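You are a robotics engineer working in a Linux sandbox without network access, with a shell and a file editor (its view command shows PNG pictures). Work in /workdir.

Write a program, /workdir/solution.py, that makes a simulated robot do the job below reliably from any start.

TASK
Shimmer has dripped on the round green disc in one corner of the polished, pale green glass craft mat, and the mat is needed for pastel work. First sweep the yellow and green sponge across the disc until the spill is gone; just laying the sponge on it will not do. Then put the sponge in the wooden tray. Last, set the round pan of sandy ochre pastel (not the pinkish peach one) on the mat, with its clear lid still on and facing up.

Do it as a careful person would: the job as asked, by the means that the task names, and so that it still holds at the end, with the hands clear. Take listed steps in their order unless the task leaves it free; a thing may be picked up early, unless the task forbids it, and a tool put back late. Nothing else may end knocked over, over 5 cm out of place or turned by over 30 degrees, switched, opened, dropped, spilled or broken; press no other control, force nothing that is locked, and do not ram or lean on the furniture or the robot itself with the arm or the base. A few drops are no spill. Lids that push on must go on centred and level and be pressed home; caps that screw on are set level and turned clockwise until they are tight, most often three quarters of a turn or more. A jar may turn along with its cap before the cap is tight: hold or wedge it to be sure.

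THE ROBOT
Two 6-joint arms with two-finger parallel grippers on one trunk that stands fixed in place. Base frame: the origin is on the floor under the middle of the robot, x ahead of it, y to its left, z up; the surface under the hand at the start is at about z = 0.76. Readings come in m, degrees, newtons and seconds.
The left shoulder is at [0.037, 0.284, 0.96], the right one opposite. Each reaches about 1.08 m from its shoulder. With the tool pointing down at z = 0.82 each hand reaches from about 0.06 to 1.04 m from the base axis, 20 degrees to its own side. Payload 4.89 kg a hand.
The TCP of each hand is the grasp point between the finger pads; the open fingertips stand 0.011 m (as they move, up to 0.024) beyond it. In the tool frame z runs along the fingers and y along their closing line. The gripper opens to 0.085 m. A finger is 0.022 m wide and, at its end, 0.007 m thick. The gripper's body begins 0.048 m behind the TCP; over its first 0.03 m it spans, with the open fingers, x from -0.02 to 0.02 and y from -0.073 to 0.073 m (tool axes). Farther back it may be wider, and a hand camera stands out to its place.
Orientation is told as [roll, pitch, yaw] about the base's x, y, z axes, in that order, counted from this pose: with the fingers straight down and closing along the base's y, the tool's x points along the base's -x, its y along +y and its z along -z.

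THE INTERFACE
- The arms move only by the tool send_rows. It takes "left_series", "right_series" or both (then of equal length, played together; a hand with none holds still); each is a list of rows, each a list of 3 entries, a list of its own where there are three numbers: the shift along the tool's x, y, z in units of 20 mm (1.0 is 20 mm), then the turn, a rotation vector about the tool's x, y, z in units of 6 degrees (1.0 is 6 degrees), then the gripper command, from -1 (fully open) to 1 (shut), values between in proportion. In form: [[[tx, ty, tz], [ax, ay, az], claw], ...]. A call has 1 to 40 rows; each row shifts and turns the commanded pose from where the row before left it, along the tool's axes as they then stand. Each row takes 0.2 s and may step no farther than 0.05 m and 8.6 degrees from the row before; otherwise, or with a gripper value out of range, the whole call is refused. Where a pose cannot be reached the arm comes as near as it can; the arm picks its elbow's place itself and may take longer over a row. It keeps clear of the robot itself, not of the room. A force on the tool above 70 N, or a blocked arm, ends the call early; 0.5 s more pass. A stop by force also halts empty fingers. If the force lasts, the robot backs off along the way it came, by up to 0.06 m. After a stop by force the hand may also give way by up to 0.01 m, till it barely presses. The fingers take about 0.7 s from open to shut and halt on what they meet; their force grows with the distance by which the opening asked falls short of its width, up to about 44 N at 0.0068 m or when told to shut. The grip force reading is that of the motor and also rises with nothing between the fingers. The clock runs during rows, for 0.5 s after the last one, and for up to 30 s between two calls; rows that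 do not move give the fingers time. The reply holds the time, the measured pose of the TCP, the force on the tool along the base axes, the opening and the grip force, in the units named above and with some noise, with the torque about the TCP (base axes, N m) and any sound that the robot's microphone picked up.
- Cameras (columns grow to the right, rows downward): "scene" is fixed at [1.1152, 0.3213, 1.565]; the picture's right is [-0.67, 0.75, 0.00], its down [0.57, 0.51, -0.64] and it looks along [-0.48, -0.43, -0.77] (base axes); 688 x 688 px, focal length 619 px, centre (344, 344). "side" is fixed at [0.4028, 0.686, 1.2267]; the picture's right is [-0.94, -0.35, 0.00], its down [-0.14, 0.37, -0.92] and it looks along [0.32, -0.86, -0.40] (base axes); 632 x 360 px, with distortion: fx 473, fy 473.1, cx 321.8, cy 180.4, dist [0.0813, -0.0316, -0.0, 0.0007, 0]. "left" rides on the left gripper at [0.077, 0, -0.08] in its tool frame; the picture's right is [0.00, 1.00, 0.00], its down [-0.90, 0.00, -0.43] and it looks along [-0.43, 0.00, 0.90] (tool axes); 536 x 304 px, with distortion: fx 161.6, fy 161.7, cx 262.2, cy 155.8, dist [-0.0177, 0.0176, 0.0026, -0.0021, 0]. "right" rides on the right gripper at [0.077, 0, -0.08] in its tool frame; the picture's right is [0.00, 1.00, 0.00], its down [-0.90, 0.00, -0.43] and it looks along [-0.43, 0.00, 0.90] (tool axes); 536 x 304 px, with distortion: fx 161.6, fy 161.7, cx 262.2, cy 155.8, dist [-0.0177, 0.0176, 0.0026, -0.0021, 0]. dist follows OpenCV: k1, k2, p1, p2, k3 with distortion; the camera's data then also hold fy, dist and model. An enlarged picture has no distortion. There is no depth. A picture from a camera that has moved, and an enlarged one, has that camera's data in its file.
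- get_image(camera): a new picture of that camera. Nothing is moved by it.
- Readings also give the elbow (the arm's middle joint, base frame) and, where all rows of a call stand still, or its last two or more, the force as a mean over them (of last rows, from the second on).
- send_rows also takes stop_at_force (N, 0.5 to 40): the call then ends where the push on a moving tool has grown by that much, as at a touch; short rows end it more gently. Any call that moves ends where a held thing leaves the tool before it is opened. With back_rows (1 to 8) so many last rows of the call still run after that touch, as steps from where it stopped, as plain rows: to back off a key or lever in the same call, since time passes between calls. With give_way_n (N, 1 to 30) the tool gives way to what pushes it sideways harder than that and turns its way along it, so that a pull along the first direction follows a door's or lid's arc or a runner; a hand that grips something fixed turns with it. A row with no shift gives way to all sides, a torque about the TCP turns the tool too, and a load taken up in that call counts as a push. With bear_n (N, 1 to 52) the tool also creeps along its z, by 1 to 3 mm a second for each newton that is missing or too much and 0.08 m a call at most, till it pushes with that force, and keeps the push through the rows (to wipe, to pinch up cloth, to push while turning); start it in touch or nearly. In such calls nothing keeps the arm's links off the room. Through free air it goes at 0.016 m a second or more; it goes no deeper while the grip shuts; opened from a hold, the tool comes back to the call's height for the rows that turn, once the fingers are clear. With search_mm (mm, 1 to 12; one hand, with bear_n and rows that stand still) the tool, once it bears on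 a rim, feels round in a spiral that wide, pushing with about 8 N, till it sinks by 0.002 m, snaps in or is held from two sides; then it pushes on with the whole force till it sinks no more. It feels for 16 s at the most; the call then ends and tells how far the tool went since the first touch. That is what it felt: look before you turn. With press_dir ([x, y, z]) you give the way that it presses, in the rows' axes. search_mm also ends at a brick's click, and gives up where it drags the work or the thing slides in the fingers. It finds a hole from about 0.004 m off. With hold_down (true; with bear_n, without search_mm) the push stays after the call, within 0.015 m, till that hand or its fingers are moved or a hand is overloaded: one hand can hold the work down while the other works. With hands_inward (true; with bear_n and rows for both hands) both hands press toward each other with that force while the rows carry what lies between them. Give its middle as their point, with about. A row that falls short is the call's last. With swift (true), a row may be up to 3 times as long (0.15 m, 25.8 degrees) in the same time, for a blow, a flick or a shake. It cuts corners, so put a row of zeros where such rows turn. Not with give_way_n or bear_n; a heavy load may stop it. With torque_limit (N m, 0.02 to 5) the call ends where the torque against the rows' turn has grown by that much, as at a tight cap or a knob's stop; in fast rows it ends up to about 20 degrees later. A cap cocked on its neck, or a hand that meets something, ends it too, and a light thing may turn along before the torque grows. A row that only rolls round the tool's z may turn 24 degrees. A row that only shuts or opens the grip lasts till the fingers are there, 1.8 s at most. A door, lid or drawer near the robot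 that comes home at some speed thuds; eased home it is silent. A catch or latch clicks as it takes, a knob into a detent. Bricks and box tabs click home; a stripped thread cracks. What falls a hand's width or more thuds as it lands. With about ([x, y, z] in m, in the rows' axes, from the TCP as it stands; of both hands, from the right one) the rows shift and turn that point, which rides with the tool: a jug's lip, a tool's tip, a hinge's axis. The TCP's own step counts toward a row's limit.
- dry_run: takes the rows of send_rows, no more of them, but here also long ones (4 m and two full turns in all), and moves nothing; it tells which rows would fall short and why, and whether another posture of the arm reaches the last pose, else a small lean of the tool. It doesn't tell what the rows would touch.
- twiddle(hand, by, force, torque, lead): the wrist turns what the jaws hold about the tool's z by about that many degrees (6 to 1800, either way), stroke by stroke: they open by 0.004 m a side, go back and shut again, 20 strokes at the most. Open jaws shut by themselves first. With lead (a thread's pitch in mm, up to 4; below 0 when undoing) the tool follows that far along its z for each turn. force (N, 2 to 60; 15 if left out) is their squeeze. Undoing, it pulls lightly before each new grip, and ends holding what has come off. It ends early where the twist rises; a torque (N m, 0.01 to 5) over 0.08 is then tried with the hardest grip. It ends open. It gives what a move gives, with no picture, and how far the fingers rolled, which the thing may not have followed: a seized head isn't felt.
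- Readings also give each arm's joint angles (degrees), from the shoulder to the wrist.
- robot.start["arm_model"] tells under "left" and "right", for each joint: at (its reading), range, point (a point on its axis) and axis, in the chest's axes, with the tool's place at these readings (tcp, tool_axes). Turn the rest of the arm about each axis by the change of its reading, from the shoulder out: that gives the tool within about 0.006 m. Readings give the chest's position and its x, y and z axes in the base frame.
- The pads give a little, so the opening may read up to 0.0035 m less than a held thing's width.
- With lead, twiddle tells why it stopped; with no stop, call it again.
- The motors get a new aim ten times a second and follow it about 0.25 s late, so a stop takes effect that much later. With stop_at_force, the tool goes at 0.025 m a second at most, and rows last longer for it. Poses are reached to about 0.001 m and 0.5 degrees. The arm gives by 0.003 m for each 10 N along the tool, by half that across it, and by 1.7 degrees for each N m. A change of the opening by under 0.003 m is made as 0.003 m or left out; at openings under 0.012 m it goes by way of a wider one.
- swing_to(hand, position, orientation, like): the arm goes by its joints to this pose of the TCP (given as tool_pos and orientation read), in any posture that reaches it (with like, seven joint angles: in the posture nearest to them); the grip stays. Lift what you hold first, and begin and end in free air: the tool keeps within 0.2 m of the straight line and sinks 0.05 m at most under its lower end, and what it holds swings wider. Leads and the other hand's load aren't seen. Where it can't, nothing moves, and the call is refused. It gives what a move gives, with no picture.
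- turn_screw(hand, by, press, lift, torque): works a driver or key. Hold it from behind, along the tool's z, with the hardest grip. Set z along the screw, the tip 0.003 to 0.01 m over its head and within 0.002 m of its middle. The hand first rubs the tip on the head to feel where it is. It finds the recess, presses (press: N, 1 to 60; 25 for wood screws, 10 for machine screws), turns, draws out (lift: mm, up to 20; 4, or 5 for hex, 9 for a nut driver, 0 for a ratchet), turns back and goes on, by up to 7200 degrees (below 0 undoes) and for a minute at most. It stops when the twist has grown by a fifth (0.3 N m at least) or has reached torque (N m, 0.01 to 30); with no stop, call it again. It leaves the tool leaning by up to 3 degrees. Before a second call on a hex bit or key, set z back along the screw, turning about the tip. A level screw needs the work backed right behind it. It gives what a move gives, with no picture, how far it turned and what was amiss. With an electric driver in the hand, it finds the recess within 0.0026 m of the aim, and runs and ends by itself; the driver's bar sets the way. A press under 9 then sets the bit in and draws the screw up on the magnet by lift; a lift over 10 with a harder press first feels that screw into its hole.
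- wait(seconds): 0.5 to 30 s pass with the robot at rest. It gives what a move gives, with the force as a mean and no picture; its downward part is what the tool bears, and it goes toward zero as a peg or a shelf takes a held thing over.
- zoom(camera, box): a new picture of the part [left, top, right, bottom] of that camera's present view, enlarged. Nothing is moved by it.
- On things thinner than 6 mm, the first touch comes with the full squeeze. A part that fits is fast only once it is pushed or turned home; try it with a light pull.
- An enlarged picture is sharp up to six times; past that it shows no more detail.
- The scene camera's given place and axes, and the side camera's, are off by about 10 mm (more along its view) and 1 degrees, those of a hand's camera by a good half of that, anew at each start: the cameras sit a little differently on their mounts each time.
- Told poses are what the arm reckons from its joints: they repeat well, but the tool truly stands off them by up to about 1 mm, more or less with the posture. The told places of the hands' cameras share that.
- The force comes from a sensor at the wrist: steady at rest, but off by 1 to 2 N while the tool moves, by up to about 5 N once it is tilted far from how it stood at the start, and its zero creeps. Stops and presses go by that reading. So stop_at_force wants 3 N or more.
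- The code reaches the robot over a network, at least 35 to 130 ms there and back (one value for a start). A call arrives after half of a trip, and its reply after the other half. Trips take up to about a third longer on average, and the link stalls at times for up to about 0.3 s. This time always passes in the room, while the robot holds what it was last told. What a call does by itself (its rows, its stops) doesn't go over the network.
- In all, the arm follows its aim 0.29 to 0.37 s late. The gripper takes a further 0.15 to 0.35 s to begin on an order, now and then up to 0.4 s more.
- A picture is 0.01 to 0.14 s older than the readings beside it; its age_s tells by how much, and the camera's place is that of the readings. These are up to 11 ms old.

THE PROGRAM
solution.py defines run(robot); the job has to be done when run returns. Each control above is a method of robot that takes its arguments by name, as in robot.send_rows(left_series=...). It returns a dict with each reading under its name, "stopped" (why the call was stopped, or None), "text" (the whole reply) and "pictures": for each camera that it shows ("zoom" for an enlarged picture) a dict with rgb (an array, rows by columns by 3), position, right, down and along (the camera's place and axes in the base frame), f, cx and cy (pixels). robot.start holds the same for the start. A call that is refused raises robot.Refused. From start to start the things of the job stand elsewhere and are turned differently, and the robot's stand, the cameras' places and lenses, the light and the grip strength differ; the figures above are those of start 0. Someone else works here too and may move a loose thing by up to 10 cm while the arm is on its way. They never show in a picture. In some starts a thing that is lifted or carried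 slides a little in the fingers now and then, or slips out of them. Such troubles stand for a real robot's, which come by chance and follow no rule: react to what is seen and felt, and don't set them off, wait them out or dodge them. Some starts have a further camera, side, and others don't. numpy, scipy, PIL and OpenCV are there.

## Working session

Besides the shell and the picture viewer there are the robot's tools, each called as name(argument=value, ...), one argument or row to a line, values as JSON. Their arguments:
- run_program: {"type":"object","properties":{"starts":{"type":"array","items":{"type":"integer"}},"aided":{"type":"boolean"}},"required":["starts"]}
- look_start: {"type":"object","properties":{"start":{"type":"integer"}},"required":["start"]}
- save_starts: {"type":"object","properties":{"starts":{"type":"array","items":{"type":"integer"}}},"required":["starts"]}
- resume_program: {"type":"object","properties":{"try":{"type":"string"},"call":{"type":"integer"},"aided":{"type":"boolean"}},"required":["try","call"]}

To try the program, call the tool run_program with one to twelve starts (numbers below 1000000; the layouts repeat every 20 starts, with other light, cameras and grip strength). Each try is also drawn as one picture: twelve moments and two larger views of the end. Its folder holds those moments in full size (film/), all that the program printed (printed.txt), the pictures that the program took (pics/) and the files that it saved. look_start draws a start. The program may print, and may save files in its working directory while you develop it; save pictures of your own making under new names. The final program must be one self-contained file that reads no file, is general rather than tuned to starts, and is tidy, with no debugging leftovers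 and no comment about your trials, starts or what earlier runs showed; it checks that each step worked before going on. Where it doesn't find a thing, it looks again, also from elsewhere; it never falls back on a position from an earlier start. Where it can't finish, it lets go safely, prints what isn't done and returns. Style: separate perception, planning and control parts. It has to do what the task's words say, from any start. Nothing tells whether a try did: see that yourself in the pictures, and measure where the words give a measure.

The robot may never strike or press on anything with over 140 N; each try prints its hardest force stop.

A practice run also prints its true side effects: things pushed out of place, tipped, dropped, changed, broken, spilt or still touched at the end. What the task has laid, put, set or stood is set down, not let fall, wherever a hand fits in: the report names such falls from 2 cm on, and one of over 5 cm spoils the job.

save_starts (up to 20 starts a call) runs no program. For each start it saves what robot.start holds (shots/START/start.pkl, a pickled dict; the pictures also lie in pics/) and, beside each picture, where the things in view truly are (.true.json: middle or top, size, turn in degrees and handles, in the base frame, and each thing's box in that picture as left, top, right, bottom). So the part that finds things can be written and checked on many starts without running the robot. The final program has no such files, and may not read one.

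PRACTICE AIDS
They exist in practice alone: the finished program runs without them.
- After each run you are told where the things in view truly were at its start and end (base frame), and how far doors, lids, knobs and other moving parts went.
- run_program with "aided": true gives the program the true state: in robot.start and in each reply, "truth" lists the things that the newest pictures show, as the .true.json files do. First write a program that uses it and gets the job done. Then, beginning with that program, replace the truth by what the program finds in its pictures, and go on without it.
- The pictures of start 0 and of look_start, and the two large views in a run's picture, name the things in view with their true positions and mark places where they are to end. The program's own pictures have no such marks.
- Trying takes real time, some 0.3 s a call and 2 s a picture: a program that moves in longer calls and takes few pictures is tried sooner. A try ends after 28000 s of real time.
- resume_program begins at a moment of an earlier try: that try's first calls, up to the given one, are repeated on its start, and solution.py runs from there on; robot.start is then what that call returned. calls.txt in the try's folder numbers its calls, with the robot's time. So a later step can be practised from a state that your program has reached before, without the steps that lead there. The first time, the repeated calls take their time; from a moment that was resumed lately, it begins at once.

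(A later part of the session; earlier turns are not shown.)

run_program(
  starts=[30,31,32],
)

```text
start 30: the program ran to its end; ended at 105 s after 78 calls; force stops 0; side effects: none; picture: runs/005_start30/film.png
truly, at the start (base frame, m): sponge middle [0.338, 0.043, 0.776]; wooden drying tray top [0.386, -0.173, 0.765], turned 70.0 degrees; ochre pastel pan middle [0.801, 0.277, 0.767], turned -4.0 degrees; glass craft mat middle [0.74, 0.017, 0.762], turned -90.0 degrees; red rubber stamp strip middle [0.727, -0.244, 0.762], turned -99.0 degrees; cloud stencil pack middle [0.722, -0.224, 0.764], turned -81.0 degrees; landscape card middle [0.748, -0.038, 0.767], turned -136.0 degrees; navy card middle [0.64, -0.42, 0.76], turned -4.0 degrees; wooden drying tray middle [0.386, -0.173, 0.771], turned 70.0 degrees; clear shimmer pot middle [0.842, -0.058, 0.775], turned -90.0 degrees; small glaze swatch middle [0.883, -0.236, 0.763], turned -62.0 degrees; clear pot lid middle [0.885, -0.233, 0.765], turned 136.0 degrees; empty cellophane sleeve middle [0.692, 0.349, 0.76], its own corners [[0.619, 0.374, 0.76], [0.639, 0.292, 0.761], [0.765, 0.323, 0.762], [0.745, 0.406, 0.762]], 100% lying open; fine red paintbrush middle [0.46, 0.42, 0.762], turned -90.0 degrees; ochre pastel lid middle [0.801, 0.277, 0.772], turned -4.0 degrees; shimmer bottle cap middle [1.01, -0.1, 0.83], turned -80.0 degrees
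truly, at the end (base frame, m): sponge middle [0.367, -0.158, 0.781]; wooden drying tray top [0.386, -0.173, 0.765], turned 70.0 degrees; ochre pastel pan middle [0.644, 0.115, 0.772], turned -4.0 degrees; glass craft mat middle [0.74, 0.017, 0.762], turned -90.0 degrees; fine red paintbrush middle [0.46, 0.42, 0.762], turned -90.0 degrees; navy card middle [0.64, -0.42, 0.76], turned -4.0 degrees; blue card offcut middle [0.615, 0.52, 0.76], turned 14.0 degrees; yellow card offcut middle [0.64, 0.66, 0.76], turned 0.0 degrees; blue wiping cloth middle [0.6, -0.7, 0.761], its own corners [[0.525, -0.638, 0.761], [0.539, -0.773, 0.761], [0.673, -0.76, 0.761], [0.658, -0.626, 0.761]], 100% lying open; wooden drying tray middle [0.386, -0.173, 0.771], turned 70.0 degrees; empty cellophane sleeve middle [0.692, 0.349, 0.76], its own corners [[0.619, 0.374, 0.76], [0.639, 0.292, 0.761], [0.765, 0.323, 0.762], [0.745, 0.406, 0.762]], 100% lying open; red rubber stamp strip middle [0.727, -0.244, 0.762], turned -99.0 degrees; heat tool switch middle [0.822, -0.6, 0.819], slid to 0.0 (shut 0.0, open 0.012); cloud stencil pack middle [0.722, -0.224, 0.764], turned -81.0 degrees; purple heat tool middle [0.802, -0.6, 0.788], turned 180.0 degrees
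truly, parts that move: heat tool switch slides from 0 (shut) to 12 (open) mm: 0 at the start, 0 to 0 on the way, 0 at the end

t69.2 r sponge_is_stowed 4 [0.3787, -0.1213, 0.9498] [-0.2, 0.1, 70.5] F [-0.1, -0.2, 0.2] op 0.0852 0.0  
    find_tray (0.3863 -0.1716 y71) view 22
    find_sponge (0.3657 -0.1582 y71) view 22
t72.1 r stow_sponge 10 [0.4601, -0.4598, 1.0003] [-0.1, 0.0, -0.1] F [0.4, 0.1, 0.5] op 0.0852 0.1  
Done: putting the sponge in the tray.
t74.9 l study_mat 10 [0.6456, 0.2066, 0.8799] [0.2, 0.1, 69.9] F [0.3, 0.0, -0.1] op 0.0852 0.0  
t79.5 l study_mat 19 [0.6467, 0.063, 0.8801] [0.2, -0.2, -70.0] F [-0.2, 0.6, -0.2] op 0.0852 0.0  
t82.2 l study_mat 10 [0.6887, 0.1287, 1.0354] [0.0, -0.1, 0.4] F [0.3, -0.7, -0.3] op 0.0852 0.0  
    find_mat (0.7420 0.0177 y1) view 25
    calibrate [[-0.003, -0.0026, -0.0132, -0.0049, -0.0003, 0.0002] (0.7390 0.0161 y-0)] view 25
    find_pans [[(0.8006 0.2760 y0) 0.088] [(0.8006 0.2760 y0) 0.088]] view 26
    plan_pan_spot [0.6416, 0.1142] view 26
t84.3 l hover_over_pan 5 [0.7862, 0.2758, 0.9007] [-0.1, 0.2, -0.3] F [-0.2, -0.7, -0.1] op 0.0852 0.0  
    find_pans [[(0.8005 0.2764 y0) 0.088] [(0.8935 0.2821 y0) 0.212]] view 28
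    plan_pan_yaw 0.000 view 28
t85.9 l reach_round_pan 3 [0.8001, 0.2767, 0.8066] [0.2, -0.2, 0.2] F [0.1, -0.2, 1.1] op 0.0852 0.1  
    find_pans [[(0.8009 0.2765 y0) 0.091]] view 29
t88.1 l reach_round_pan 7 [0.8012, 0.2765, 0.7793] [0.0, 0.4, -0.3] F [0.0, -0.3, -0.4] op 0.0852 0.0 {'stop_at_force': 4.0} 
    find_pans [[(0.7990 0.2765 y0) 0.092] [(0.7990 0.2764 y0) 0.092] [(0.7990 0.2764 y0) 0.092] [(0.7990 0.2765 y0) 0.092]] view 30
t90.6 l carry_pan 2 [0.8016, 0.2773, 0.7794] [0.0, 0.4, -0.3] F [-0.3, -0.7, 0.4] op 0.062 23.5  
t91.9 l carry_pan 3 [0.8012, 0.2771, 0.8072] [0.0, 0.4, -0.3] F [0.4, -0.1, -1.1] op 0.062 23.5  
t94.9 l carry_pan 12 [0.6445, 0.1139, 0.8059] [0.0, 0.3, -0.3] F [0.6, 0.2, -0.4] op 0.062 23.3  
t97.0 l carry_pan 7 [0.6445, 0.1149, 0.7844] [0.0, 0.4, -0.3] F [0.4, -0.1, 1.4] op 0.062 23.0 {'stop_at_force': 4.0} stopped in row 7 (left hand): the force on the tool changed by as much as was asked; the c
t98.7 l let_go 2 [0.6444, 0.1149, 0.7844] [0.0, 0.4, -0.3] F [0.2, -0.4, 0.7] op 0.0852 0.0  
t100.3 l let_go 5 [0.6443, 0.115, 0.85] [0.0, 0.3, -0.3] F [-0.1, -0.1, -0.1] op 0.0852 0.0  
t101.6 l hover_over_pan 3 [0.6292, 0.1152, 0.9] [-0.1, 0.0, 0.2] F [0.5, -0.1, -0.4] op 0.0852 0.0  
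    find_pans [[(0.6428 0.1143 y0) 0.085]] view 32
Done: setting the ochre pan on the mat.
t104.7 l clear_hands 11 [0.4793, 0.5594, 1.0308] [0.0, -0.2, 0.2] F [0.3, -0.2, 0.3] op 0.0852 0.0

start 31: the program ran to its end; ended at 119 s after 92 calls; force stops 0; side effects: none; picture: runs/005_start31/film.png
truly, at the start (base frame, m): sponge middle [0.382, 0.113, 0.776]; wooden drying tray top [0.504, -0.26, 0.765], turned 100.0 degrees; ochre pastel pan middle [0.851, 0.177, 0.767], turned -4.0 degrees; glass craft mat middle [0.79, -0.083, 0.762], turned -90.0 degrees; red rubber stamp strip middle [0.777, -0.344, 0.762], turned -99.0 degrees; cloud stencil pack middle [0.772, -0.324, 0.764], turned -81.0 degrees; empty cellophane sleeve middle [0.742, 0.249, 0.76], its own corners [[0.669, 0.274, 0.76], [0.689, 0.192, 0.761], [0.815, 0.223, 0.762], [0.795, 0.306, 0.762]], 100% lying open; wooden drying tray middle [0.504, -0.26, 0.771], turned 100.0 degrees; blue card offcut middle [0.665, 0.42, 0.76], turned 14.0 degrees; fine red paintbrush middle [0.51, 0.32, 0.762], turned -90.0 degrees; navy card middle [0.69, -0.52, 0.76], turned -4.0 degrees; landscape card middle [0.798, -0.138, 0.767], turned -136.0 degrees; ochre pastel lid middle [0.851, 0.177, 0.772], turned -4.0 degrees; blank card middle [0.89, 0.375, 0.76], turned -2.0 degrees; small glaze swatch middle [0.933, -0.336, 0.763], turned -62.0 degrees; clear pot lid middle [0.935, -0.333, 0.765], turned 136.0 degrees
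truly, at the end (base frame, m): sponge middle [0.504, -0.261, 0.781]; wooden drying tray top [0.504, -0.26, 0.765], turned 100.0 degrees; ochre pastel pan middle [0.691, 0.014, 0.772], turned -3.0 degrees; glass craft mat middle [0.79, -0.083, 0.762], turned -90.0 degrees; wooden drying tray middle [0.504, -0.26, 0.771], turned 100.0 degrees; navy card middle [0.69, -0.52, 0.76], turned -4.0 degrees; yellow card offcut middle [0.69, 0.56, 0.76], turned 0.0 degrees; blue card offcut middle [0.665, 0.42, 0.76], turned 14.0 degrees; fine red paintbrush middle [0.51, 0.32, 0.762], turned -90.0 degrees; red rubber stamp strip middle [0.777, -0.344, 0.762], turned -99.0 degrees; cloud stencil pack middle [0.772, -0.324, 0.764], turned -81.0 degrees
 op 0.0853 0.1  
t79.9 r sponge_is_stowed 4 [0.5118, -0.2999, 0.9504] [-0.3, -0.1, -79.7] F [0.3, -0.1, -0.7] op 0.0853 0.1  
    find_tray (0.5044 -0.2594 y-81) view 30
    find_sponge (0.5045 -0.2594 y-80) view 30
t83.1 r stow_sponge 11 [0.4607, -0.4603, 0.9984] [0.4, -0.2, -0.2] F [0.4, 0.6, -0.7] op 0.0853 0.1  
Done: putting the sponge in the tray.
t87.1 l study_mat 12 [0.6999, 0.109, 0.8794] [0.1, 0.0, 70.0] F [-0.3, 0.6, -0.1] op 0.0853 0.1  
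t92.6 l study_mat 19 [0.6993, -0.0376, 0.8801] [0.3, 0.1, -70.1] F [0.5, 0.9, -1.1] op 0.0853 0.1  
t95.4 l study_mat 10 [0.7417, 0.028, 1.0342] [-0.2, 0.0, 0.0] F [0.0, 0.8, -0.1] op 0.0853 0.1  
    find_mat (0.7824 -0.0803 y-1) view 33
    calibrate [[-0.004, -0.0009, 0.0094, -0.0092, 0.0001, 0.0029] (0.7901 -0.0854 y-0)] view 33
    find_pans [[(0.8527 0.1746 y0) 0.095] [(0.9444 0.1790 y0) 0.220] [(0.9443 0.1790 y0) 0.220]] view 34
    plan_pan_spot [0.6928, 0.0129] view 34
t97.7 l hover_over_pan 5 [0.8375, 0.1744, 0.9001] [-0.3, 0.1, -0.1] F [-0.2, 0.2, -0.5] op 0.0853 0.0  
    find_pans [[(0.8521 0.1748 y0) 0.097] [(0.9450 0.1808 y0) 0.223]] view 36
    plan_pan_yaw 0.000 view 36
t99.3 l reach_round_pan 3 [0.8519, 0.1756, 0.8069] [0.3, 0.3, -0.1] F [-0.6, 1.0, -0.6] op 0.0853 0.0  
    find_pans [[(0.8531 0.1749 y0) 0.095]] view 37
t101.5 l reach_round_pan 7 [0.8531, 0.1751, 0.7794] [-0.2, 0.0, -0.1] F [0.3, 0.7, -0.1] op 0.0853 0.1 {'stop_at_force': 4.0} 
    find_pans [[(0.8527 0.1751 y0) 0.094] [(0.8528 0.1751 y0) 0.094]] view 38
t104.1 l carry_pan 2 [0.853, 0.175, 0.7798] [0.0, -0.4, 0.4] F [-0.2, 0.8, 0.7] op 0.062 23.6  
t105.4 l carry_pan 3 [0.8527, 0.1745, 0.8076] [0.0, -0.5, 0.4] F [0.3, 0.6, -1.2] op 0.062 23.8  
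t108.5 l carry_pan 12 [0.6929, 0.0133, 0.8085] [-0.2, -0.1, 0.4] F [0.3, 0.5, -0.6] op 0.062 23.8  
t110.9 l carry_pan 8 [0.6932, 0.013, 0.7847] [0.0, -0.5, 0.4] F [-0.3, 1.5, 0.8] op 0.062 23.6 {'stop_at_force': 4.0} stopped in row 8 (left hand): the force on the tool changed by as much as was asked; the c
t112.6 l let_go 2 [0.6931, 0.0131, 0.7847] [0.0, -0.5, 0.4] F [-0.5, 1.5, 0.0] op 0.0853 0.0  
t114.3 l let_go 5 [0.693, 0.0127, 0.8501] [0.0, -0.5, 0.4] F [0.3, 0.3, -0.6] op 0.0853 0.1  
t115.6 l hover_over_pan 3 [0.6783, 0.0127, 0.8999] [0.2, -0.1, -0.1] F [-0.5, 0.7, -0.9] op 0.0853 0.0  
    find_pans [[(0.6921 0.0115 y0) 0.097]] view 40
Done: setting the ochre pan on the mat.
t119.4 l clear_hands 14 [0.481, 0.5603, 1.0306] [-0.1, 0.2, -0.1] F [-0.9, 0.3, -0.8] op 0.0853 0.0

start 32: the program ran to its end; ended at 101 s after 70 calls; force stops 0; side effects: none; picture: runs/005_start32/film.png
truly, at the start (base frame, m): sponge middle [0.33, 0.18, 0.776]; wooden drying tray top [0.348, -0.277, 0.765], turned 131.0 degrees; ochre pastel pan middle [0.801, 0.177, 0.767], turned -4.0 degrees; glass craft mat middle [0.74, -0.083, 0.762], turned -90.0 degrees; red rubber stamp strip middle [0.727, -0.344, 0.762], turned -99.0 degrees; navy card middle [0.64, -0.52, 0.76], turned -4.0 degrees; cloud stencil pack middle [0.722, -0.324, 0.764], turned -81.0 degrees; fine red paintbrush middle [0.46, 0.32, 0.762], turned -90.0 degrees; empty cellophane sleeve middle [0.692, 0.249, 0.76], its own corners [[0.619, 0.274, 0.76], [0.639, 0.192, 0.761], [0.765, 0.223, 0.762], [0.745, 0.306, 0.762]], 100% lying open; blue card offcut middle [0.615, 0.42, 0.76], turned 14.0 degrees; ochre pastel lid middle [0.801, 0.177, 0.772], turned -4.0 degrees;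 small glaze swatch middle [0.883, -0.336, 0.763], turned -62.0 degrees; clear pot lid middle [0.885, -0.333, 0.765], turned 136.0 degrees; landscape card middle [0.748, -0.138, 0.767], turned -136.0 degrees; wooden drying tray middle [0.348, -0.277, 0.771], turned 131.0 degrees; clear shimmer pot middle [0.842, -0.158, 0.775], turned -90.0 degrees
truly, at the end (base frame, m): sponge middle [0.356, -0.275, 0.781]; wooden drying tray top [0.348, -0.277, 0.765], turned 131.0 degrees; ochre pastel pan middle [0.643, 0.014, 0.772], turned -4.0 degrees; glass craft mat middle [0.74, -0.083, 0.762], turned -90.0 degrees; navy card middle [0.64, -0.52, 0.76], turned -4.0 degrees; yellow card offcut middle [0.64, 0.56, 0.76], turned 0.0 degrees; wooden drying tray middle [0.348, -0.277, 0.771], turned 131.0 degrees; blue card offcut middle [0.615, 0.42, 0.76], turned 14.0 degrees; fine red paintbrush middle [0.46, 0.32, 0.762], turned -90.0 degrees; red rubber stamp strip middle [0.727, -0.344, 0.762], turned -99.0 degrees; cloud stencil pack middle [0.722, -0.324, 0.764], turned -81.0 degrees; blue wiping cloth middle [0.6, -0.8, 0.761], its own corners [[0.525, -0.738, 0.761], [0.539, -0.873, 0.761], [0.673, -0.86, 0.761], [0.658, -0.726, 0.761]], 100% lying open
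truly, parts that move: heat tool switch slides from 0 (shut) to 12 (open) mm: 0 at the start, 0 to 0 on the way, 0 at the end
6] F [0.1, -0.2, 0.1] op 0.0853 0.0  
t65.1 r sponge_is_stowed 4 [0.383, -0.3052, 0.9499] [-0.1, -0.1, -47.6] F [-0.1, -0.5, -0.1] op 0.0853 0.0  
    find_tray (0.3478 -0.2757 y-48) view 17
    find_sponge (0.3557 -0.2735 y-47) view 17
t67.5 r stow_sponge 7 [0.46, -0.4602, 0.9995] [0.4, 0.2, -0.1] F [-0.5, 0.6, -0.2] op 0.0853 0.0  
Done: putting the sponge in the tray.
t70.7 l study_mat 12 [0.647, 0.1076, 0.8794] [0.2, 0.2, 69.8] F [-1.4, -0.3, 0.3] op 0.0853 0.1  
t75.2 l study_mat 19 [0.6489, -0.0355, 0.8795] [0.3, 0.3, -69.8] F [-0.3, 0.5, 0.7] op 0.0853 0.0  
t78.0 l study_mat 10 [0.6896, 0.0295, 1.0349] [-0.3, -0.2, -0.3] F [-0.1, 0.0, 0.2] op 0.0853 0.0  
    find_mat (0.7362 -0.0709 y1) view 20
    calibrate [[-0.007, 0.0023, 0.0102, 0.0088, -0.0056, -0.0003] (0.7420 -0.0841 y-0)] view 20
    find_pans [[(0.8028 0.1773 y0) 0.085] [(0.8947 0.1829 y0) 0.209]] view 21
    plan_pan_spot [0.6443, 0.0137] view 21
t80.1 l hover_over_pan 5 [0.7869, 0.1772, 0.8998] [-0.1, 0.2, 0.1] F [-0.7, -0.9, 1.0] op 0.0853 0.1  
    find_pans [[(0.8030 0.1768 y0) 0.082] [(0.8958 0.1827 y0) 0.209]] view 23
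    plan_pan_yaw 0.000 view 23
t81.7 l reach_round_pan 3 [0.8029, 0.177, 0.8071] [0.0, 0.2, 0.1] F [0.2, 0.5, 0.7] op 0.0853 0.1  
    find_pans [[(0.8035 0.1772 y0) 0.086]] view 24
t83.9 l reach_round_pan 7 [0.8037, 0.1767, 0.7798] [0.0, 0.2, 0.1] F [0.3, -0.1, 0.8] op 0.0853 0.0 {'stop_at_force': 4.0} 
    find_pans [[(0.8024 0.1776 y0) 0.090] [(0.8024 0.1776 y0) 0.091] [(0.8024 0.1775 y0) 0.090]] view 25
t86.4 l carry_pan 2 [0.8037, 0.1766, 0.78] [0.3, -0.2, 0.1] F [0.7, 0.1, 2.7] op 0.062 16.3  
t87.7 l carry_pan 3 [0.8039, 0.1773, 0.8076] [-0.4, -0.2, 0.1] F [0.2, -0.1, 0.1] op 0.062 15.9  
t90.8 l carry_pan 12 [0.6447, 0.0124, 0.8066] [0.3, -0.1, 0.1] F [0.8, 0.4, 0.5] op 0.062 15.5  
t92.9 l carry_pan 7 [0.6458, 0.0131, 0.785] [0.0, -0.5, 0.1] F [0.0, -0.2, 2.1] op 0.062 15.4 {'stop_at_force': 4.0} stopped in row 7 (left hand): the force on the tool changed by as much as was asked; the c
t94.6 l let_go 2 [0.6458, 0.013, 0.785] [0.0, -0.5, 0.1] F [-0.3, -0.1, 1.2] op 0.0848 0.0  
t96.3 l let_go 5 [0.6458, 0.0128, 0.8494] [0.0, -0.5, 0.1] F [0.4, -0.1, 0.2] op 0.0848 0.0  
t97.6 l hover_over_pan 3 [0.6315, 0.0135, 0.9004] [-0.2, 0.0, 0.1] F [0.2, 0.7, -0.5] op 0.0848 0.1  
    find_pans [[(0.6448 0.0135 y0) 0.082]] view 27
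Done: setting the ochre pan on the mat.
t101.3 l clear_hands 13 [0.4817, 0.5596, 1.0322] [0.1, 0.2, -0.3] F [0.3, -0.2, 1.0] op 0.0848 0.2
```

```bash
cd /workdir && cat build.sh && wc -l src/*.py && cat src/a_head.py src/b_perception.py
```

```text
cd /workdir; cat src/[a-e]_*.py > solution.py; [ "$1" = dev ] && cat src/z_dev.py >> solution.py; python3 -m py_compile solution.py && wc -l solution.py
  102 src/a_head.py
  441 src/b_perception.py
  134 src/c_planning.py
  110 src/d_control.py
  373 src/e_job.py
   32 src/z_dev.py
 1192 total
"""Wipe the shimmer off the mat's green disc, put the sponge in the wooden
tray and set the ochre pastel pan on the mat.

Parts: measures and geometry, perception, planning, control, the job.
Lengths are in metres, angles in degrees, places in the robot's base frame.
"""
from copy import copy
from dataclasses import dataclass

import cv2
import numpy as np
from scipy import ndimage
from scipy.optimize import least_squares, minimize
from scipy.spatial.transform import Rotation

# =============================================================================
# Measures and geometry
# =============================================================================

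TABLE_Z = 0.76
MAT_SIDE, MAT_THICKNESS = 0.356, 0.005
MAT_Z = TABLE_Z + MAT_THICKNESS
DISC_RADIUS = 0.025
SPONGE_LENGTH, SPONGE_WIDTH, SPONGE_HEIGHT = 0.090, 0.060, 0.032
SCOURER_THICKNESS = 0.007
TRAY_LENGTH, TRAY_WIDTH, TRAY_HEIGHT = 0.190, 0.150, 0.022
TRAY_WALL, TRAY_FLOOR = 0.007, 0.005
PAN_RADIUS, PAN_HEIGHT = 0.031, 0.017
PASTEL_RADIUS, PASTEL_HEIGHT = 0.027, 0.011

FULL_OPENING = 0.085
TOOL_DOWN = np.diag([-1.0, 1.0, -1.0])


def heading(yaw):
    """The level unit vector at this yaw."""
    return np.array([np.cos(np.radians(yaw)), np.sin(np.radians(yaw))])


def bearing(vector):
    return float(np.degrees(np.arctan2(vector[1], vector[0])))


def wrap(angle, period=180.0, near=0.0):
    """The angle nearest to `near` that equals this one up to the period."""
    return near + (angle - near + period / 2) % period - period / 2


def plane_turn(yaw):
    c, s = heading(yaw)
    return np.array([[c, -s], [s, c]])


def at_height(xy, z):
    xy = np.asarray(xy, float)[..., :2]
    return np.concatenate([xy, np.full(xy.shape[:-1] + (1,), z)], axis=-1)


def distance(a, b):
    return float(np.linalg.norm(np.asarray(a)[:2] - np.asarray(b)[:2]))


def fingers_down(yaw):
    """Tool axes with the fingers straight down, closing across the yaw's direction."""
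    return Rotation.from_euler("z", yaw, degrees=True).as_matrix() @ TOOL_DOWN


def fingertip_reach(opening):
    """How far the fingertips stand beyond the TCP at this opening."""
    return 0.024 - 0.013 * (opening / FULL_OPENING) ** 2


def rounded_box(length, width, radius):
    """The outline of a box with round corners, about its middle."""
    arcs = []
    for k, (sx, sy) in enumerate([(1, 1), (-1, 1), (-1, -1), (1, -1)]):
        middle = [sx * (length / 2 - radius), sy * (width / 2 - radius)]
        arcs.append(middle + radius * heading(90.0 * k + np.linspace(0, 90, 7)).T)
    return np.vstack(arcs)


def circle(radius):
    return radius * heading(np.arange(0, 360, 10.0)).T


@dataclass
class Place:
    """Where a thing lies: its middle, the yaw of its long side, its foot and top."""
    xy: np.ndarray
    yaw: float = 0.0
    foot: float = TABLE_Z
    top: float = TABLE_Z

    def to_own(self, xy):
        return (np.asarray(xy)[..., :2] - self.xy) @ plane_turn(self.yaw)

    def to_base(self, own):
        return np.asarray(own) @ plane_turn(self.yaw).T + self.xy

    def margin(self, xy, length, width):
        """How far points lie inside a box of this size round the middle."""
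        return np.min([length / 2, width / 2] - np.abs(self.to_own(xy)), axis=-1)


# =============================================================================
# Perception
# =============================================================================
# Pictures are redrawn as seen from straight above. Colours are judged by the
# log ratios red/green and blue/green, which hardly depend on brightness, and
# things are found by fitting their known outlines to the colour evidence.

TABLE_TINT = np.array([-0.19, -0.10])
WORK_AREA = (np.array([0.66, 0.0]), np.array([0.48, 0.68]))


class View:
    """A picture with its camera, and the hand that carries the camera, if any."""

    def __init__(self, picture, hand=None, cast=(0.0, 0.0)):
        self.rgb = np.asarray(picture["rgb"], np.float32)
        self.position = np.array(picture["position"], float)
        self.axes = np.array([picture[k] for k in ("right", "down", "along")], float)
        self.focal = np.array([picture["f"], picture.get("fy", picture["f"])], float)
        self.centre = np.array([picture["cx"], picture["cy"]], float)
        self.distortion = picture.get("dist")
        self.hand = hand
        self.cast = np.array(cast, float)

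    def remounted(self, mount):
        """This view with the camera shifted and turned (radians) along its own axes."""
        view = copy(self)
        view.position = self.position + mount[:3] @ self.axes
        view.axes = Rotation.from_rotvec(mount[3:]).as_matrix().T @ self.axes
        return view

    def look_up(self, points, blur):
        """The colours at points, and which of the points are in sight."""
        pixels = self.project(points).astype(np.float32)
        height, width = self.rgb.shape[:2]
        inside = np.all((pixels >= 0) & (pixels <= [width - 1, height - 1]), axis=-1)
        rgb = cv2.remap(cv2.GaussianBlur(self.rgb, (0, 0), blur), pixels, None,
                        cv2.INTER_LINEAR, borderMode=cv2.BORDER_REPLICATE)
        return rgb + 1.0, inside & ~self.hidden(points)

    def project(self, points):
        """Pixels of points; those behind the camera fall outside the picture."""
        local = (np.asarray(points) - self.position) @ self.axes.T
        depth = np.maximum(local[..., 2], 1e-4)
        x, y = np.clip(local[..., 0] / depth, -4, 4), np.clip(local[..., 1] / depth, -4, 4)
        if self.distortion is not None:
            k1, k2, p1, p2, k3 = self.distortion
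            r2 = x * x + y * y
            edge = np.sum(((self.centre + 10) / self.focal) ** 2)
            bounded = np.minimum(r2, 1.1 * edge)
            gain = 1 + bounded * (k1 + bounded * (k2 + bounded * k3))
            x, y = (x * gain + 2 * p1 * x * y + p2 * (r2 + 2 * x * x),
                    y * gain + 2 * p2 * x * y + p1 * (r2 + 2 * y * y))
        pixels = np.stack([x, y], axis=-1) * self.focal + self.centre - 0.5
        return np.where(local[..., 2:] > 1e-3, pixels, -1e3)

    def cast_onto(self, points, z):
        """Where the lines of sight through points meet the height z."""
        rays = np.asarray(points) - self.position
        return self.position[:2] + rays[..., :2] * (z - self.position[2]) / rays[..., 2:]

    def hidden(self, points):
        """Which points lie behind the camera's own gripper or its load."""
        if self.hand is None:
            return np.zeros(points.shape[:-1], bool)
        origin = (self.position - self.hand.position) @ self.hand.axes
        rays = (points - self.position) @ self.hand.axes
        hidden = np.zeros(points.shape[:-1], bool)
        inner, tip = self.hand.opening / 2, fingertip_reach(self.hand.opening) + 0.007
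        for x in (0.016, 0.0, -0.016):
            part = (x - origin[0]) / np.minimum(rays[..., 0], -1e-6)
            y = np.abs(origin[1] + part * rays[..., 1])
            z = origin[2] + part * rays[..., 2]
            finger = (z < tip) & (y > inner - 0.008) & (y < inner + 0.018 + 0.6 * (tip - z))
            hidden |= (part < 1) & (finger | ((z < -0.025) & (y < 0.095)))
        if self.hand.load is not None:
            length, width, depth = self.hand.load
            for z in (0.0, depth):
                part = (z - origin[2]) / np.maximum(rays[..., 2], 1e-6)
                xy = np.abs(origin[:2] + part[..., None] * rays[..., :2])
                hidden |= (xy[..., 0] < length / 2 + 0.008) & (xy[..., 1] < width / 2 + 0.008)
        return hidden


class TopView:
    """A part of a view redrawn on a level plane; rows run along x, columns along y."""

    def __init__(self, view, middle, half, z, cell, blur=0.8):
        self.view, self.z, self.cell = view, z, cell
        count = np.ceil(np.broadcast_to(half, 2) / cell).astype(int)
        self.origin = np.asarray(middle)[:2] - count * cell
        self.xy = self.origin + cell * np.moveaxis(np.indices(2 * count + 1), 0, -1)
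        rgb, self.seen = view.look_up(at_height(self.xy, z), blur)
        self.light = rgb[..., 1]
        self.red = np.log(rgb[..., 0] / self.light) - view.cast[0]
        self.blue = np.log(rgb[..., 2] / self.light) - view.cast[1]
        self.glare = rgb.min(axis=-1) > 232

    def index(self, xy):
        return (np.asarray(xy) - self.origin) / self.cell

    def sample(self, image, xy):
        where = np.moveaxis(self.index(xy), -1, 0)
        return ndimage.map_coordinates(image.astype(float), where, order=1, mode="nearest")

    def mask(self, outline):
        return polygon_mask(self.index(outline), self.seen.shape)

    def radius_from(self, xy):
        return np.linalg.norm(self.xy - xy, axis=-1)

    def median(self, image, where, default):
        where = where & self.seen
        return float(np.median(image[where])) if where.sum() > 30 else default


def polygon_mask(corners, shape):
    mask = np.zeros(shape, np.uint8)
    cv2.fillPoly(mask, [np.round(corners[:, ::-1] * 16).astype(np.int32)], 1, shift=4)
    return mask > 0


def above(value, limit, softness):
    """Soft evidence from -1 to 1 that a value exceeds a limit."""
    return np.clip((value - limit) / softness, -1.0, 1.0)


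def all_of(*evidence):
    return np.minimum.reduce(evidence)


def table_cells(top):
    return top.seen & (top.red < -0.09) & (top.red > -0.36) & (top.light > 22) & (top.light < 95)


def colour_cast(view):
    """A camera's colour cast, told from the dark green table top."""
    top = TopView(view, *WORK_AREA, TABLE_Z, 0.008, blur=1.5)
    table = table_cells(top)
    tint = [top.median(top.red, table, TABLE_TINT[0]), top.median(top.blue, table, TABLE_TINT[1])]
    return np.clip(view.cast + tint - TABLE_TINT, -0.1, 0.1)


def table_extent(top):
    """The cells within the table's rim, which tells wood on it from the wooden floor."""
    greenish = top.seen & (ndimage.gaussian_filter(top.red, 1.0) < -0.06) & (top.light > 24)
    table = ndimage.binary_opening(greenish, iterations=max(1, int(0.008 / top.cell)))
    labels, _ = ndimage.label(table)
    areas = np.bincount(labels.ravel())
    areas[0] = 0
    cells = np.argwhere((areas > 0.05 * areas.max())[labels])
    if len(cells) < 3:
        return np.zeros_like(table)
    return polygon_mask(cv2.convexHull(cells.astype(np.int32))[:, 0].astype(float), table.shape)


def scourer_evidence(top):
    return all_of(above(-top.red, 0.36, 0.12), above(-top.blue, 0.25, 0.10),
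                  above(top.light, 16, 6))


def foam_evidence(top):
    return all_of(above(-top.blue, 0.62, 0.12), above(top.red, -0.15, 0.1),
                  above(top.light, 28, 8))


def sponge_evidence(top):
    return np.maximum(scourer_evidence(top), foam_evidence(top))


def wood_evidence(top):
    return all_of(above(top.red, 0.02, 0.08), above(-top.blue, 0.2, 0.08),
                  above(top.light, 26, 8))


def pastel_evidence(top):
    table = top.median(top.light, table_cells(top), 48.0)
    return all_of(above(top.red, 0.02, 0.05), above(-top.blue, 0.13, 0.05),
                  above(top.blue, -0.37, 0.05), above(top.light, 1.5 * table, 0.35 * table))


def mat_evidence(top):
    table = top.median(top.light, table_cells(top), 55.0)
    return all_of(above(top.light, min(2.0 * table, 115.0), 20), above(-top.red, 0.0, 0.04),
                  above(-top.blue, 0.005, 0.03))


@dataclass
class Fit:
    """A fitted outline; the shares tell how much of it is seen and how well it agrees."""
    place: Place
    seen: float
    filled: float
    overflow: float

    def holds(self, seen, filled=0.8, overflow=0.3):
        return self.seen >= seen and self.filled >= filled and self.overflow <= overflow


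class OutlineFitter:
    """Fits an upright prism's silhouette to colour evidence in a top view."""

    def __init__(self, top, evidence, outline, foot, height, known=True):
        self.top, self.outline, self.heights = top, outline, (foot, foot + height)
        self.known = top.seen & known
        self.evidence = np.where(self.known, evidence, 0.0).astype(np.float32)
        self.running_sum = np.cumsum(self.evidence, axis=0, dtype=float) - self.evidence / 2
        self.rim = max(0.006, 2.5 * top.cell)

    def silhouette(self, place, grow=0.0):
        half = np.abs(self.outline).max(axis=0)
        corners = place.to_base(self.outline * (1 + grow / half))
        points = np.vstack([self.top.view.cast_onto(at_height(corners, z), self.top.z)
                            for z in self.heights])
        return points[cv2.convexHull(points.astype(np.float32), returnPoints=False)[:, 0]]

    def total(self, polygon):
        """The evidence summed over a polygon, as an integral round its edge."""
        sides = np.roll(polygon, -1, axis=0) - polygon
        points = polygon + np.linspace(0.01, 0.99, 50)[:, None, None] * sides
        values = self.top.sample(self.running_sum, points).mean(axis=0)
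        return float(values @ sides[:, 1]) / self.top.cell

    def guesses(self, yaws, count):
        """The best matches of the outline, slid and turned over the whole top view."""
        reach = int((np.linalg.norm(self.outline, axis=1).max() + self.rim) / self.top.cell) + 2
        scores = []
        for yaw in yaws:
            corners = self.outline @ plane_turn(yaw).T / self.top.cell + reach
            inner = polygon_mask(corners, (2 * reach + 1,) * 2)
            outer = ndimage.distance_transform_edt(~inner) <= self.rim / self.top.cell
            kernel = 2 * inner.astype(np.float32) - outer
            scores.append(cv2.filter2D(self.evidence, -1, kernel, borderType=cv2.BORDER_CONSTANT))
        best, turn = np.max(scores, axis=0), np.argmax(scores, axis=0)
        inside = ndimage.uniform_filter(np.maximum(self.evidence, 0), reach)
        best[inside < 0.1] = 0
        for _ in range(count):
            cell = np.unravel_index(np.argmax(best), best.shape)
            if best[cell] <= 0:
                return
            yield Place(self.top.xy[cell], yaws[turn[cell]])
            best[self.top.radius_from(self.top.xy[cell]) < reach * self.top.cell] = 0

    def refine(self, guess):
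        def place_at(v):
            return Place(guess.xy + v[:2] * self.top.cell, guess.yaw + v[2], *self.heights)

        def cost(v):
            place = place_at(v)
            return (0.5 * self.total(self.silhouette(place, self.rim))
                    - 1.5 * self.total(self.silhouette(place)) + 0.02 * v @ v)

        simplex = np.vstack([np.zeros(3), np.diag([2.0, 2.0, 4.0])])
        options = {"initial_simplex": simplex, "xatol": 0.05, "fatol": 0.5, "maxfev": 250}
        place = place_at(minimize(cost, np.zeros(3), method="Nelder-Mead", options=options).x)
        polygon = self.silhouette(place)
        inner = self.top.mask(polygon) & self.known
        ring = (self.top.mask(self.silhouette(place, 2 * self.rim)) & self.known
                & ~self.top.mask(self.silhouette(place, 0.6 * self.rim)))
        area = cv2.contourArea((polygon / self.top.cell).astype(np.float32))
        agrees = self.evidence > 0
        return Fit(place, inner.sum() / area, (agrees & inner).sum() / max(1, inner.sum()),
                   (agrees & ring).sum() / max(1, ring.sum()))

    def fits(self, yaws=(0.0,), count=1):
        return [self.refine(guess) for guess in self.guesses(yaws, count)]


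def search_area(near, reach):
    """The middle and half size of the ground to search, and whether it is all the table."""
    return (*WORK_AREA, True) if near is None else (near, reach, False)


def find_mat(view):
    top = TopView(view, *WORK_AREA, MAT_Z, 0.004)
    fitter = OutlineFitter(top, mat_evidence(top), rounded_box(MAT_SIDE, MAT_SIDE, 0.008),
                           TABLE_Z, MAT_THICKNESS, known=~top.glare)
    fits = fitter.fits(np.arange(-45, 45, 7.5))
    return fits[0].place if fits and fits[0].holds(0.45, 0.65) else None


def find_tray(view, near=None):
    middle, half, wide = search_area(near, 0.30)
    top = TopView(view, middle, half, TABLE_Z + TRAY_HEIGHT / 2, 0.004 if wide else 0.003)
    known = table_extent(top) & ~ndimage.binary_dilation(sponge_evidence(top) > 0, iterations=2)
    fitter = OutlineFitter(top, wood_evidence(top), rounded_box(TRAY_LENGTH, TRAY_WIDTH, 0.008),
                           TABLE_Z, TRAY_HEIGHT, known)
    fits = [fit for fit in fitter.fits(np.arange(-90, 90, 10.0), 2) if fit.holds(0.5)]
    return fits[0].place if fits else None


def find_sponge(view, near=None, foot=TABLE_Z):
    """The sponge lying with its green scourer up."""
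    middle, half, wide = search_area(near, 0.20)
    z = foot + SPONGE_HEIGHT
    top = TopView(view, middle, half, z - SCOURER_THICKNESS / 2, 0.003 if wide else 0.0015)
    fitter = OutlineFitter(top, scourer_evidence(top),
                           rounded_box(SPONGE_LENGTH, SPONGE_WIDTH, 0.008),
                           z - SCOURER_THICKNESS, SCOURER_THICKNESS)
    fits = [fit for fit in fitter.fits(np.arange(-90, 90, 10.0), 2) if fit.holds(0.6, 0.7)]
    return Place(fits[0].place.xy, fits[0].place.yaw, foot, z) if fits else None


def find_pans(view, near=None, foot=TABLE_Z):
    """The round pastel pans in view, each with the redness of its pastel."""
    middle, half, wide = search_area(near, 0.22)
    top = TopView(view, middle, half, foot + PASTEL_HEIGHT, 0.002 if wide else 0.0012)
    fitter = OutlineFitter(top, pastel_evidence(top), circle(PASTEL_RADIUS), top.z, 0.0)
    pans = []
    for fit in fitter.fits(count=6):
        if fit.holds(0.75, 0.8, 0.3):
            core = top.radius_from(fit.place.xy) < 0.7 * PASTEL_RADIUS
            pans.append((Place(fit.place.xy, 0.0, foot, foot + PAN_HEIGHT),
                         top.median(top.red, core, 1.0)))
    return pans


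def find_disc(view, near, reach):
    """The middle of the green disc, found by its rim, which the spill leaves free."""
    top = TopView(view, near, reach + 2 * DISC_RADIUS, MAT_Z, 0.0006, blur=0.6)
    green = np.where(top.seen, np.clip(top.blue - top.red, -0.1, 0.6), 0.0)
    size = int(1.4 * DISC_RADIUS / top.cell)
    radius = top.cell * np.hypot(*(np.indices((2 * size + 1,) * 2) - size))
    rim = np.abs(radius - DISC_RADIUS + 0.0012) < 0.0012
    outside = np.abs(radius - DISC_RADIUS - 0.003) < 0.0018
    kernel = rim / rim.sum() - outside / outside.sum()
    score = cv2.filter2D(green.astype(np.float32), -1, kernel.astype(np.float32))
    score[top.radius_from(near) > reach] = 0
    cell = np.unravel_index(np.argmax(score), score.shape)
    middle = top.xy[cell]
    rays = heading(np.arange(0, 360, 10.0)).T
    steps = (top.sample(green, middle + rays * (DISC_RADIUS - 0.0012))
             - top.sample(green, middle + rays * (DISC_RADIUS + 0.003)))
    if np.mean(steps > 0.04) < 0.75:
        return None
    peak = ndimage.center_of_mass(np.maximum(score - 0.85 * score[cell], 0))
    return top.origin + top.cell * np.array(peak)


def mat_edge_points(view, mat):
    """Points on the mat's four edges as this view shows them, and the side of each."""
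    offsets = np.arange(-0.02, 0.02, 0.0004)
    stations = np.linspace(-0.45, 0.45, 30) * MAT_SIDE
    points, sides = [], []
    for side in range(4):
        own = np.stack(np.meshgrid(MAT_SIDE / 2 + offsets, stations), axis=-1)
        lines = at_height(mat.to_base(own @ plane_turn(90.0 * side).T), MAT_Z)
        colours, seen = view.look_up(lines, 0.6)
        for line, light in zip(lines[seen.all(axis=1)], colours[seen.all(axis=1), :, 1]):
            inner, outer = np.median(light[:20]), np.percentile(light[-45:], 25)
            excess = light - (inner + outer) / 2
            k = int(np.argmax(excess < 0))
            if 1.7 * outer < inner < 232 and k > 10:
                points.append(line[k - 1] + (line[k] - line[k - 1])
                              * excess[k - 1] / (excess[k - 1] - excess[k]))
                sides.append(side)
    return np.reshape(points, (-1, 3)), np.array(sides, int)


def calibrate(views, mat):
    """How a hand camera truly sits on its mount, from several views of the mat's edges."""
    spread = np.array([0.004, 0.004, 0.008, 0.008, 0.008, 0.008, 0.02, 0.02, 2.0, 0.0005])
    state = np.zeros(10)

    def mat_at(v):
        return Place(mat.xy + v[6:8], mat.yaw + v[8], TABLE_Z, MAT_Z)

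    def misfit(v, sightings):
        parts = [v / spread]
        for view, rays, sides in sightings:
            view = view.remounted(v[:6])
            hits = view.cast_onto(view.position + rays @ view.axes, MAT_Z)
            out = np.sum(mat_at(v).to_own(hits) * heading(90.0 * sides).T, axis=1)
            error = (out - MAT_SIDE / 2 - v[9]) / (0.004 * np.linalg.norm(rays, axis=1))
            parts.append(np.sign(error) * np.sqrt(np.log1p(error ** 2)))
        return np.concatenate(parts)

    for _ in range(2):
        sightings = []
        for view in views:
            moved = view.remounted(state[:6])
            points, sides = mat_edge_points(moved, mat_at(state))
            sightings.append((view, (points - moved.position) @ moved.axes.T, sides))
        state = least_squares(misfit, state, x_scale=spread, args=(sightings,)).x
    return state[:6], mat_at(state)


def spill_share(view, disc):
    """The share of the disc that is still covered; None if it isn't seen whole and clear."""
    top = TopView(view, disc, 1.2 * DISC_RADIUS, MAT_Z, 0.0004, blur=0.6)
    face = top.radius_from(disc) < DISC_RADIUS - 0.002
    if np.mean((~top.seen | top.glare | (sponge_evidence(top) > 0.5))[face]) > 0.03:
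        return None
    covered = face & (ndimage.gaussian_filter(top.blue - top.red, 1.0) < 0.25)
    wider_than_print = cv2.getStructuringElement(cv2.MORPH_ELLIPSE, (11, 11))
    covered = cv2.morphologyEx(covered.astype(np.uint8), cv2.MORPH_OPEN, wider_than_print)
    return float(covered.sum() / face.sum())


class FreeGround:
    """How far spots lie from the nearest outline of any thing, or from unseen ground."""

    def __init__(self, view, middle, half, ignore):
        self.top = top = TopView(view, middle, half, MAT_Z, 0.002)
        lit = np.maximum(top.light, 55.0)
        step = np.max([ndimage.gaussian_gradient_magnitude(image, 1.5) / top.cell
                       for image in (np.log(lit), top.blue * top.light / lit)], axis=0)
        busy = ((step > 13) | top.glare | ~top.seen) & ~ignore(top.xy)
        self.clearance = top.cell * ndimage.distance_transform_edt(~ndimage.binary_fill_holes(busy))

    def at(self, xy):
        return self.top.sample(self.clearance, xy)


class Eyes:
    """Takes the pictures and keeps what is learnt about each camera."""

    def __init__(self, robot):
        self.robot = robot
        self.latest = dict(robot.start["pictures"])
        self.casts = {name: colour_cast(View(picture)) for name, picture in self.latest.items()}
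        self.mounts = {name: np.zeros(6) for name in self.latest}
        self.fixed = [name for name in ("scene", "side") if name in self.latest]

    def view(self, name, picture, hand):
        return View(picture, hand, self.casts[name]).remounted(self.mounts[name])

    def look(self, name, hand=None):
        self.latest[name] = self.robot.get_image(camera=name)["pictures"][name]
        return self.view(name, self.latest[name], hand)

    def enlarge(self, name, hand, point, times):
        """An enlarged picture round a point; the camera must have looked from here just now."""
        wide = self.view(name, self.latest[name], hand)
        size = np.array(wide.rgb.shape[1::-1], float)
        half = size / (2 * times)
        middle = np.clip(wide.project(np.asarray(point)), half, size - half)
        box = [int(round(value)) for value in (*(middle - half), *(middle + half))]
        return self.view(name, self.robot.zoom(camera=name, box=box)["pictures"]["zoom"], hand)
```

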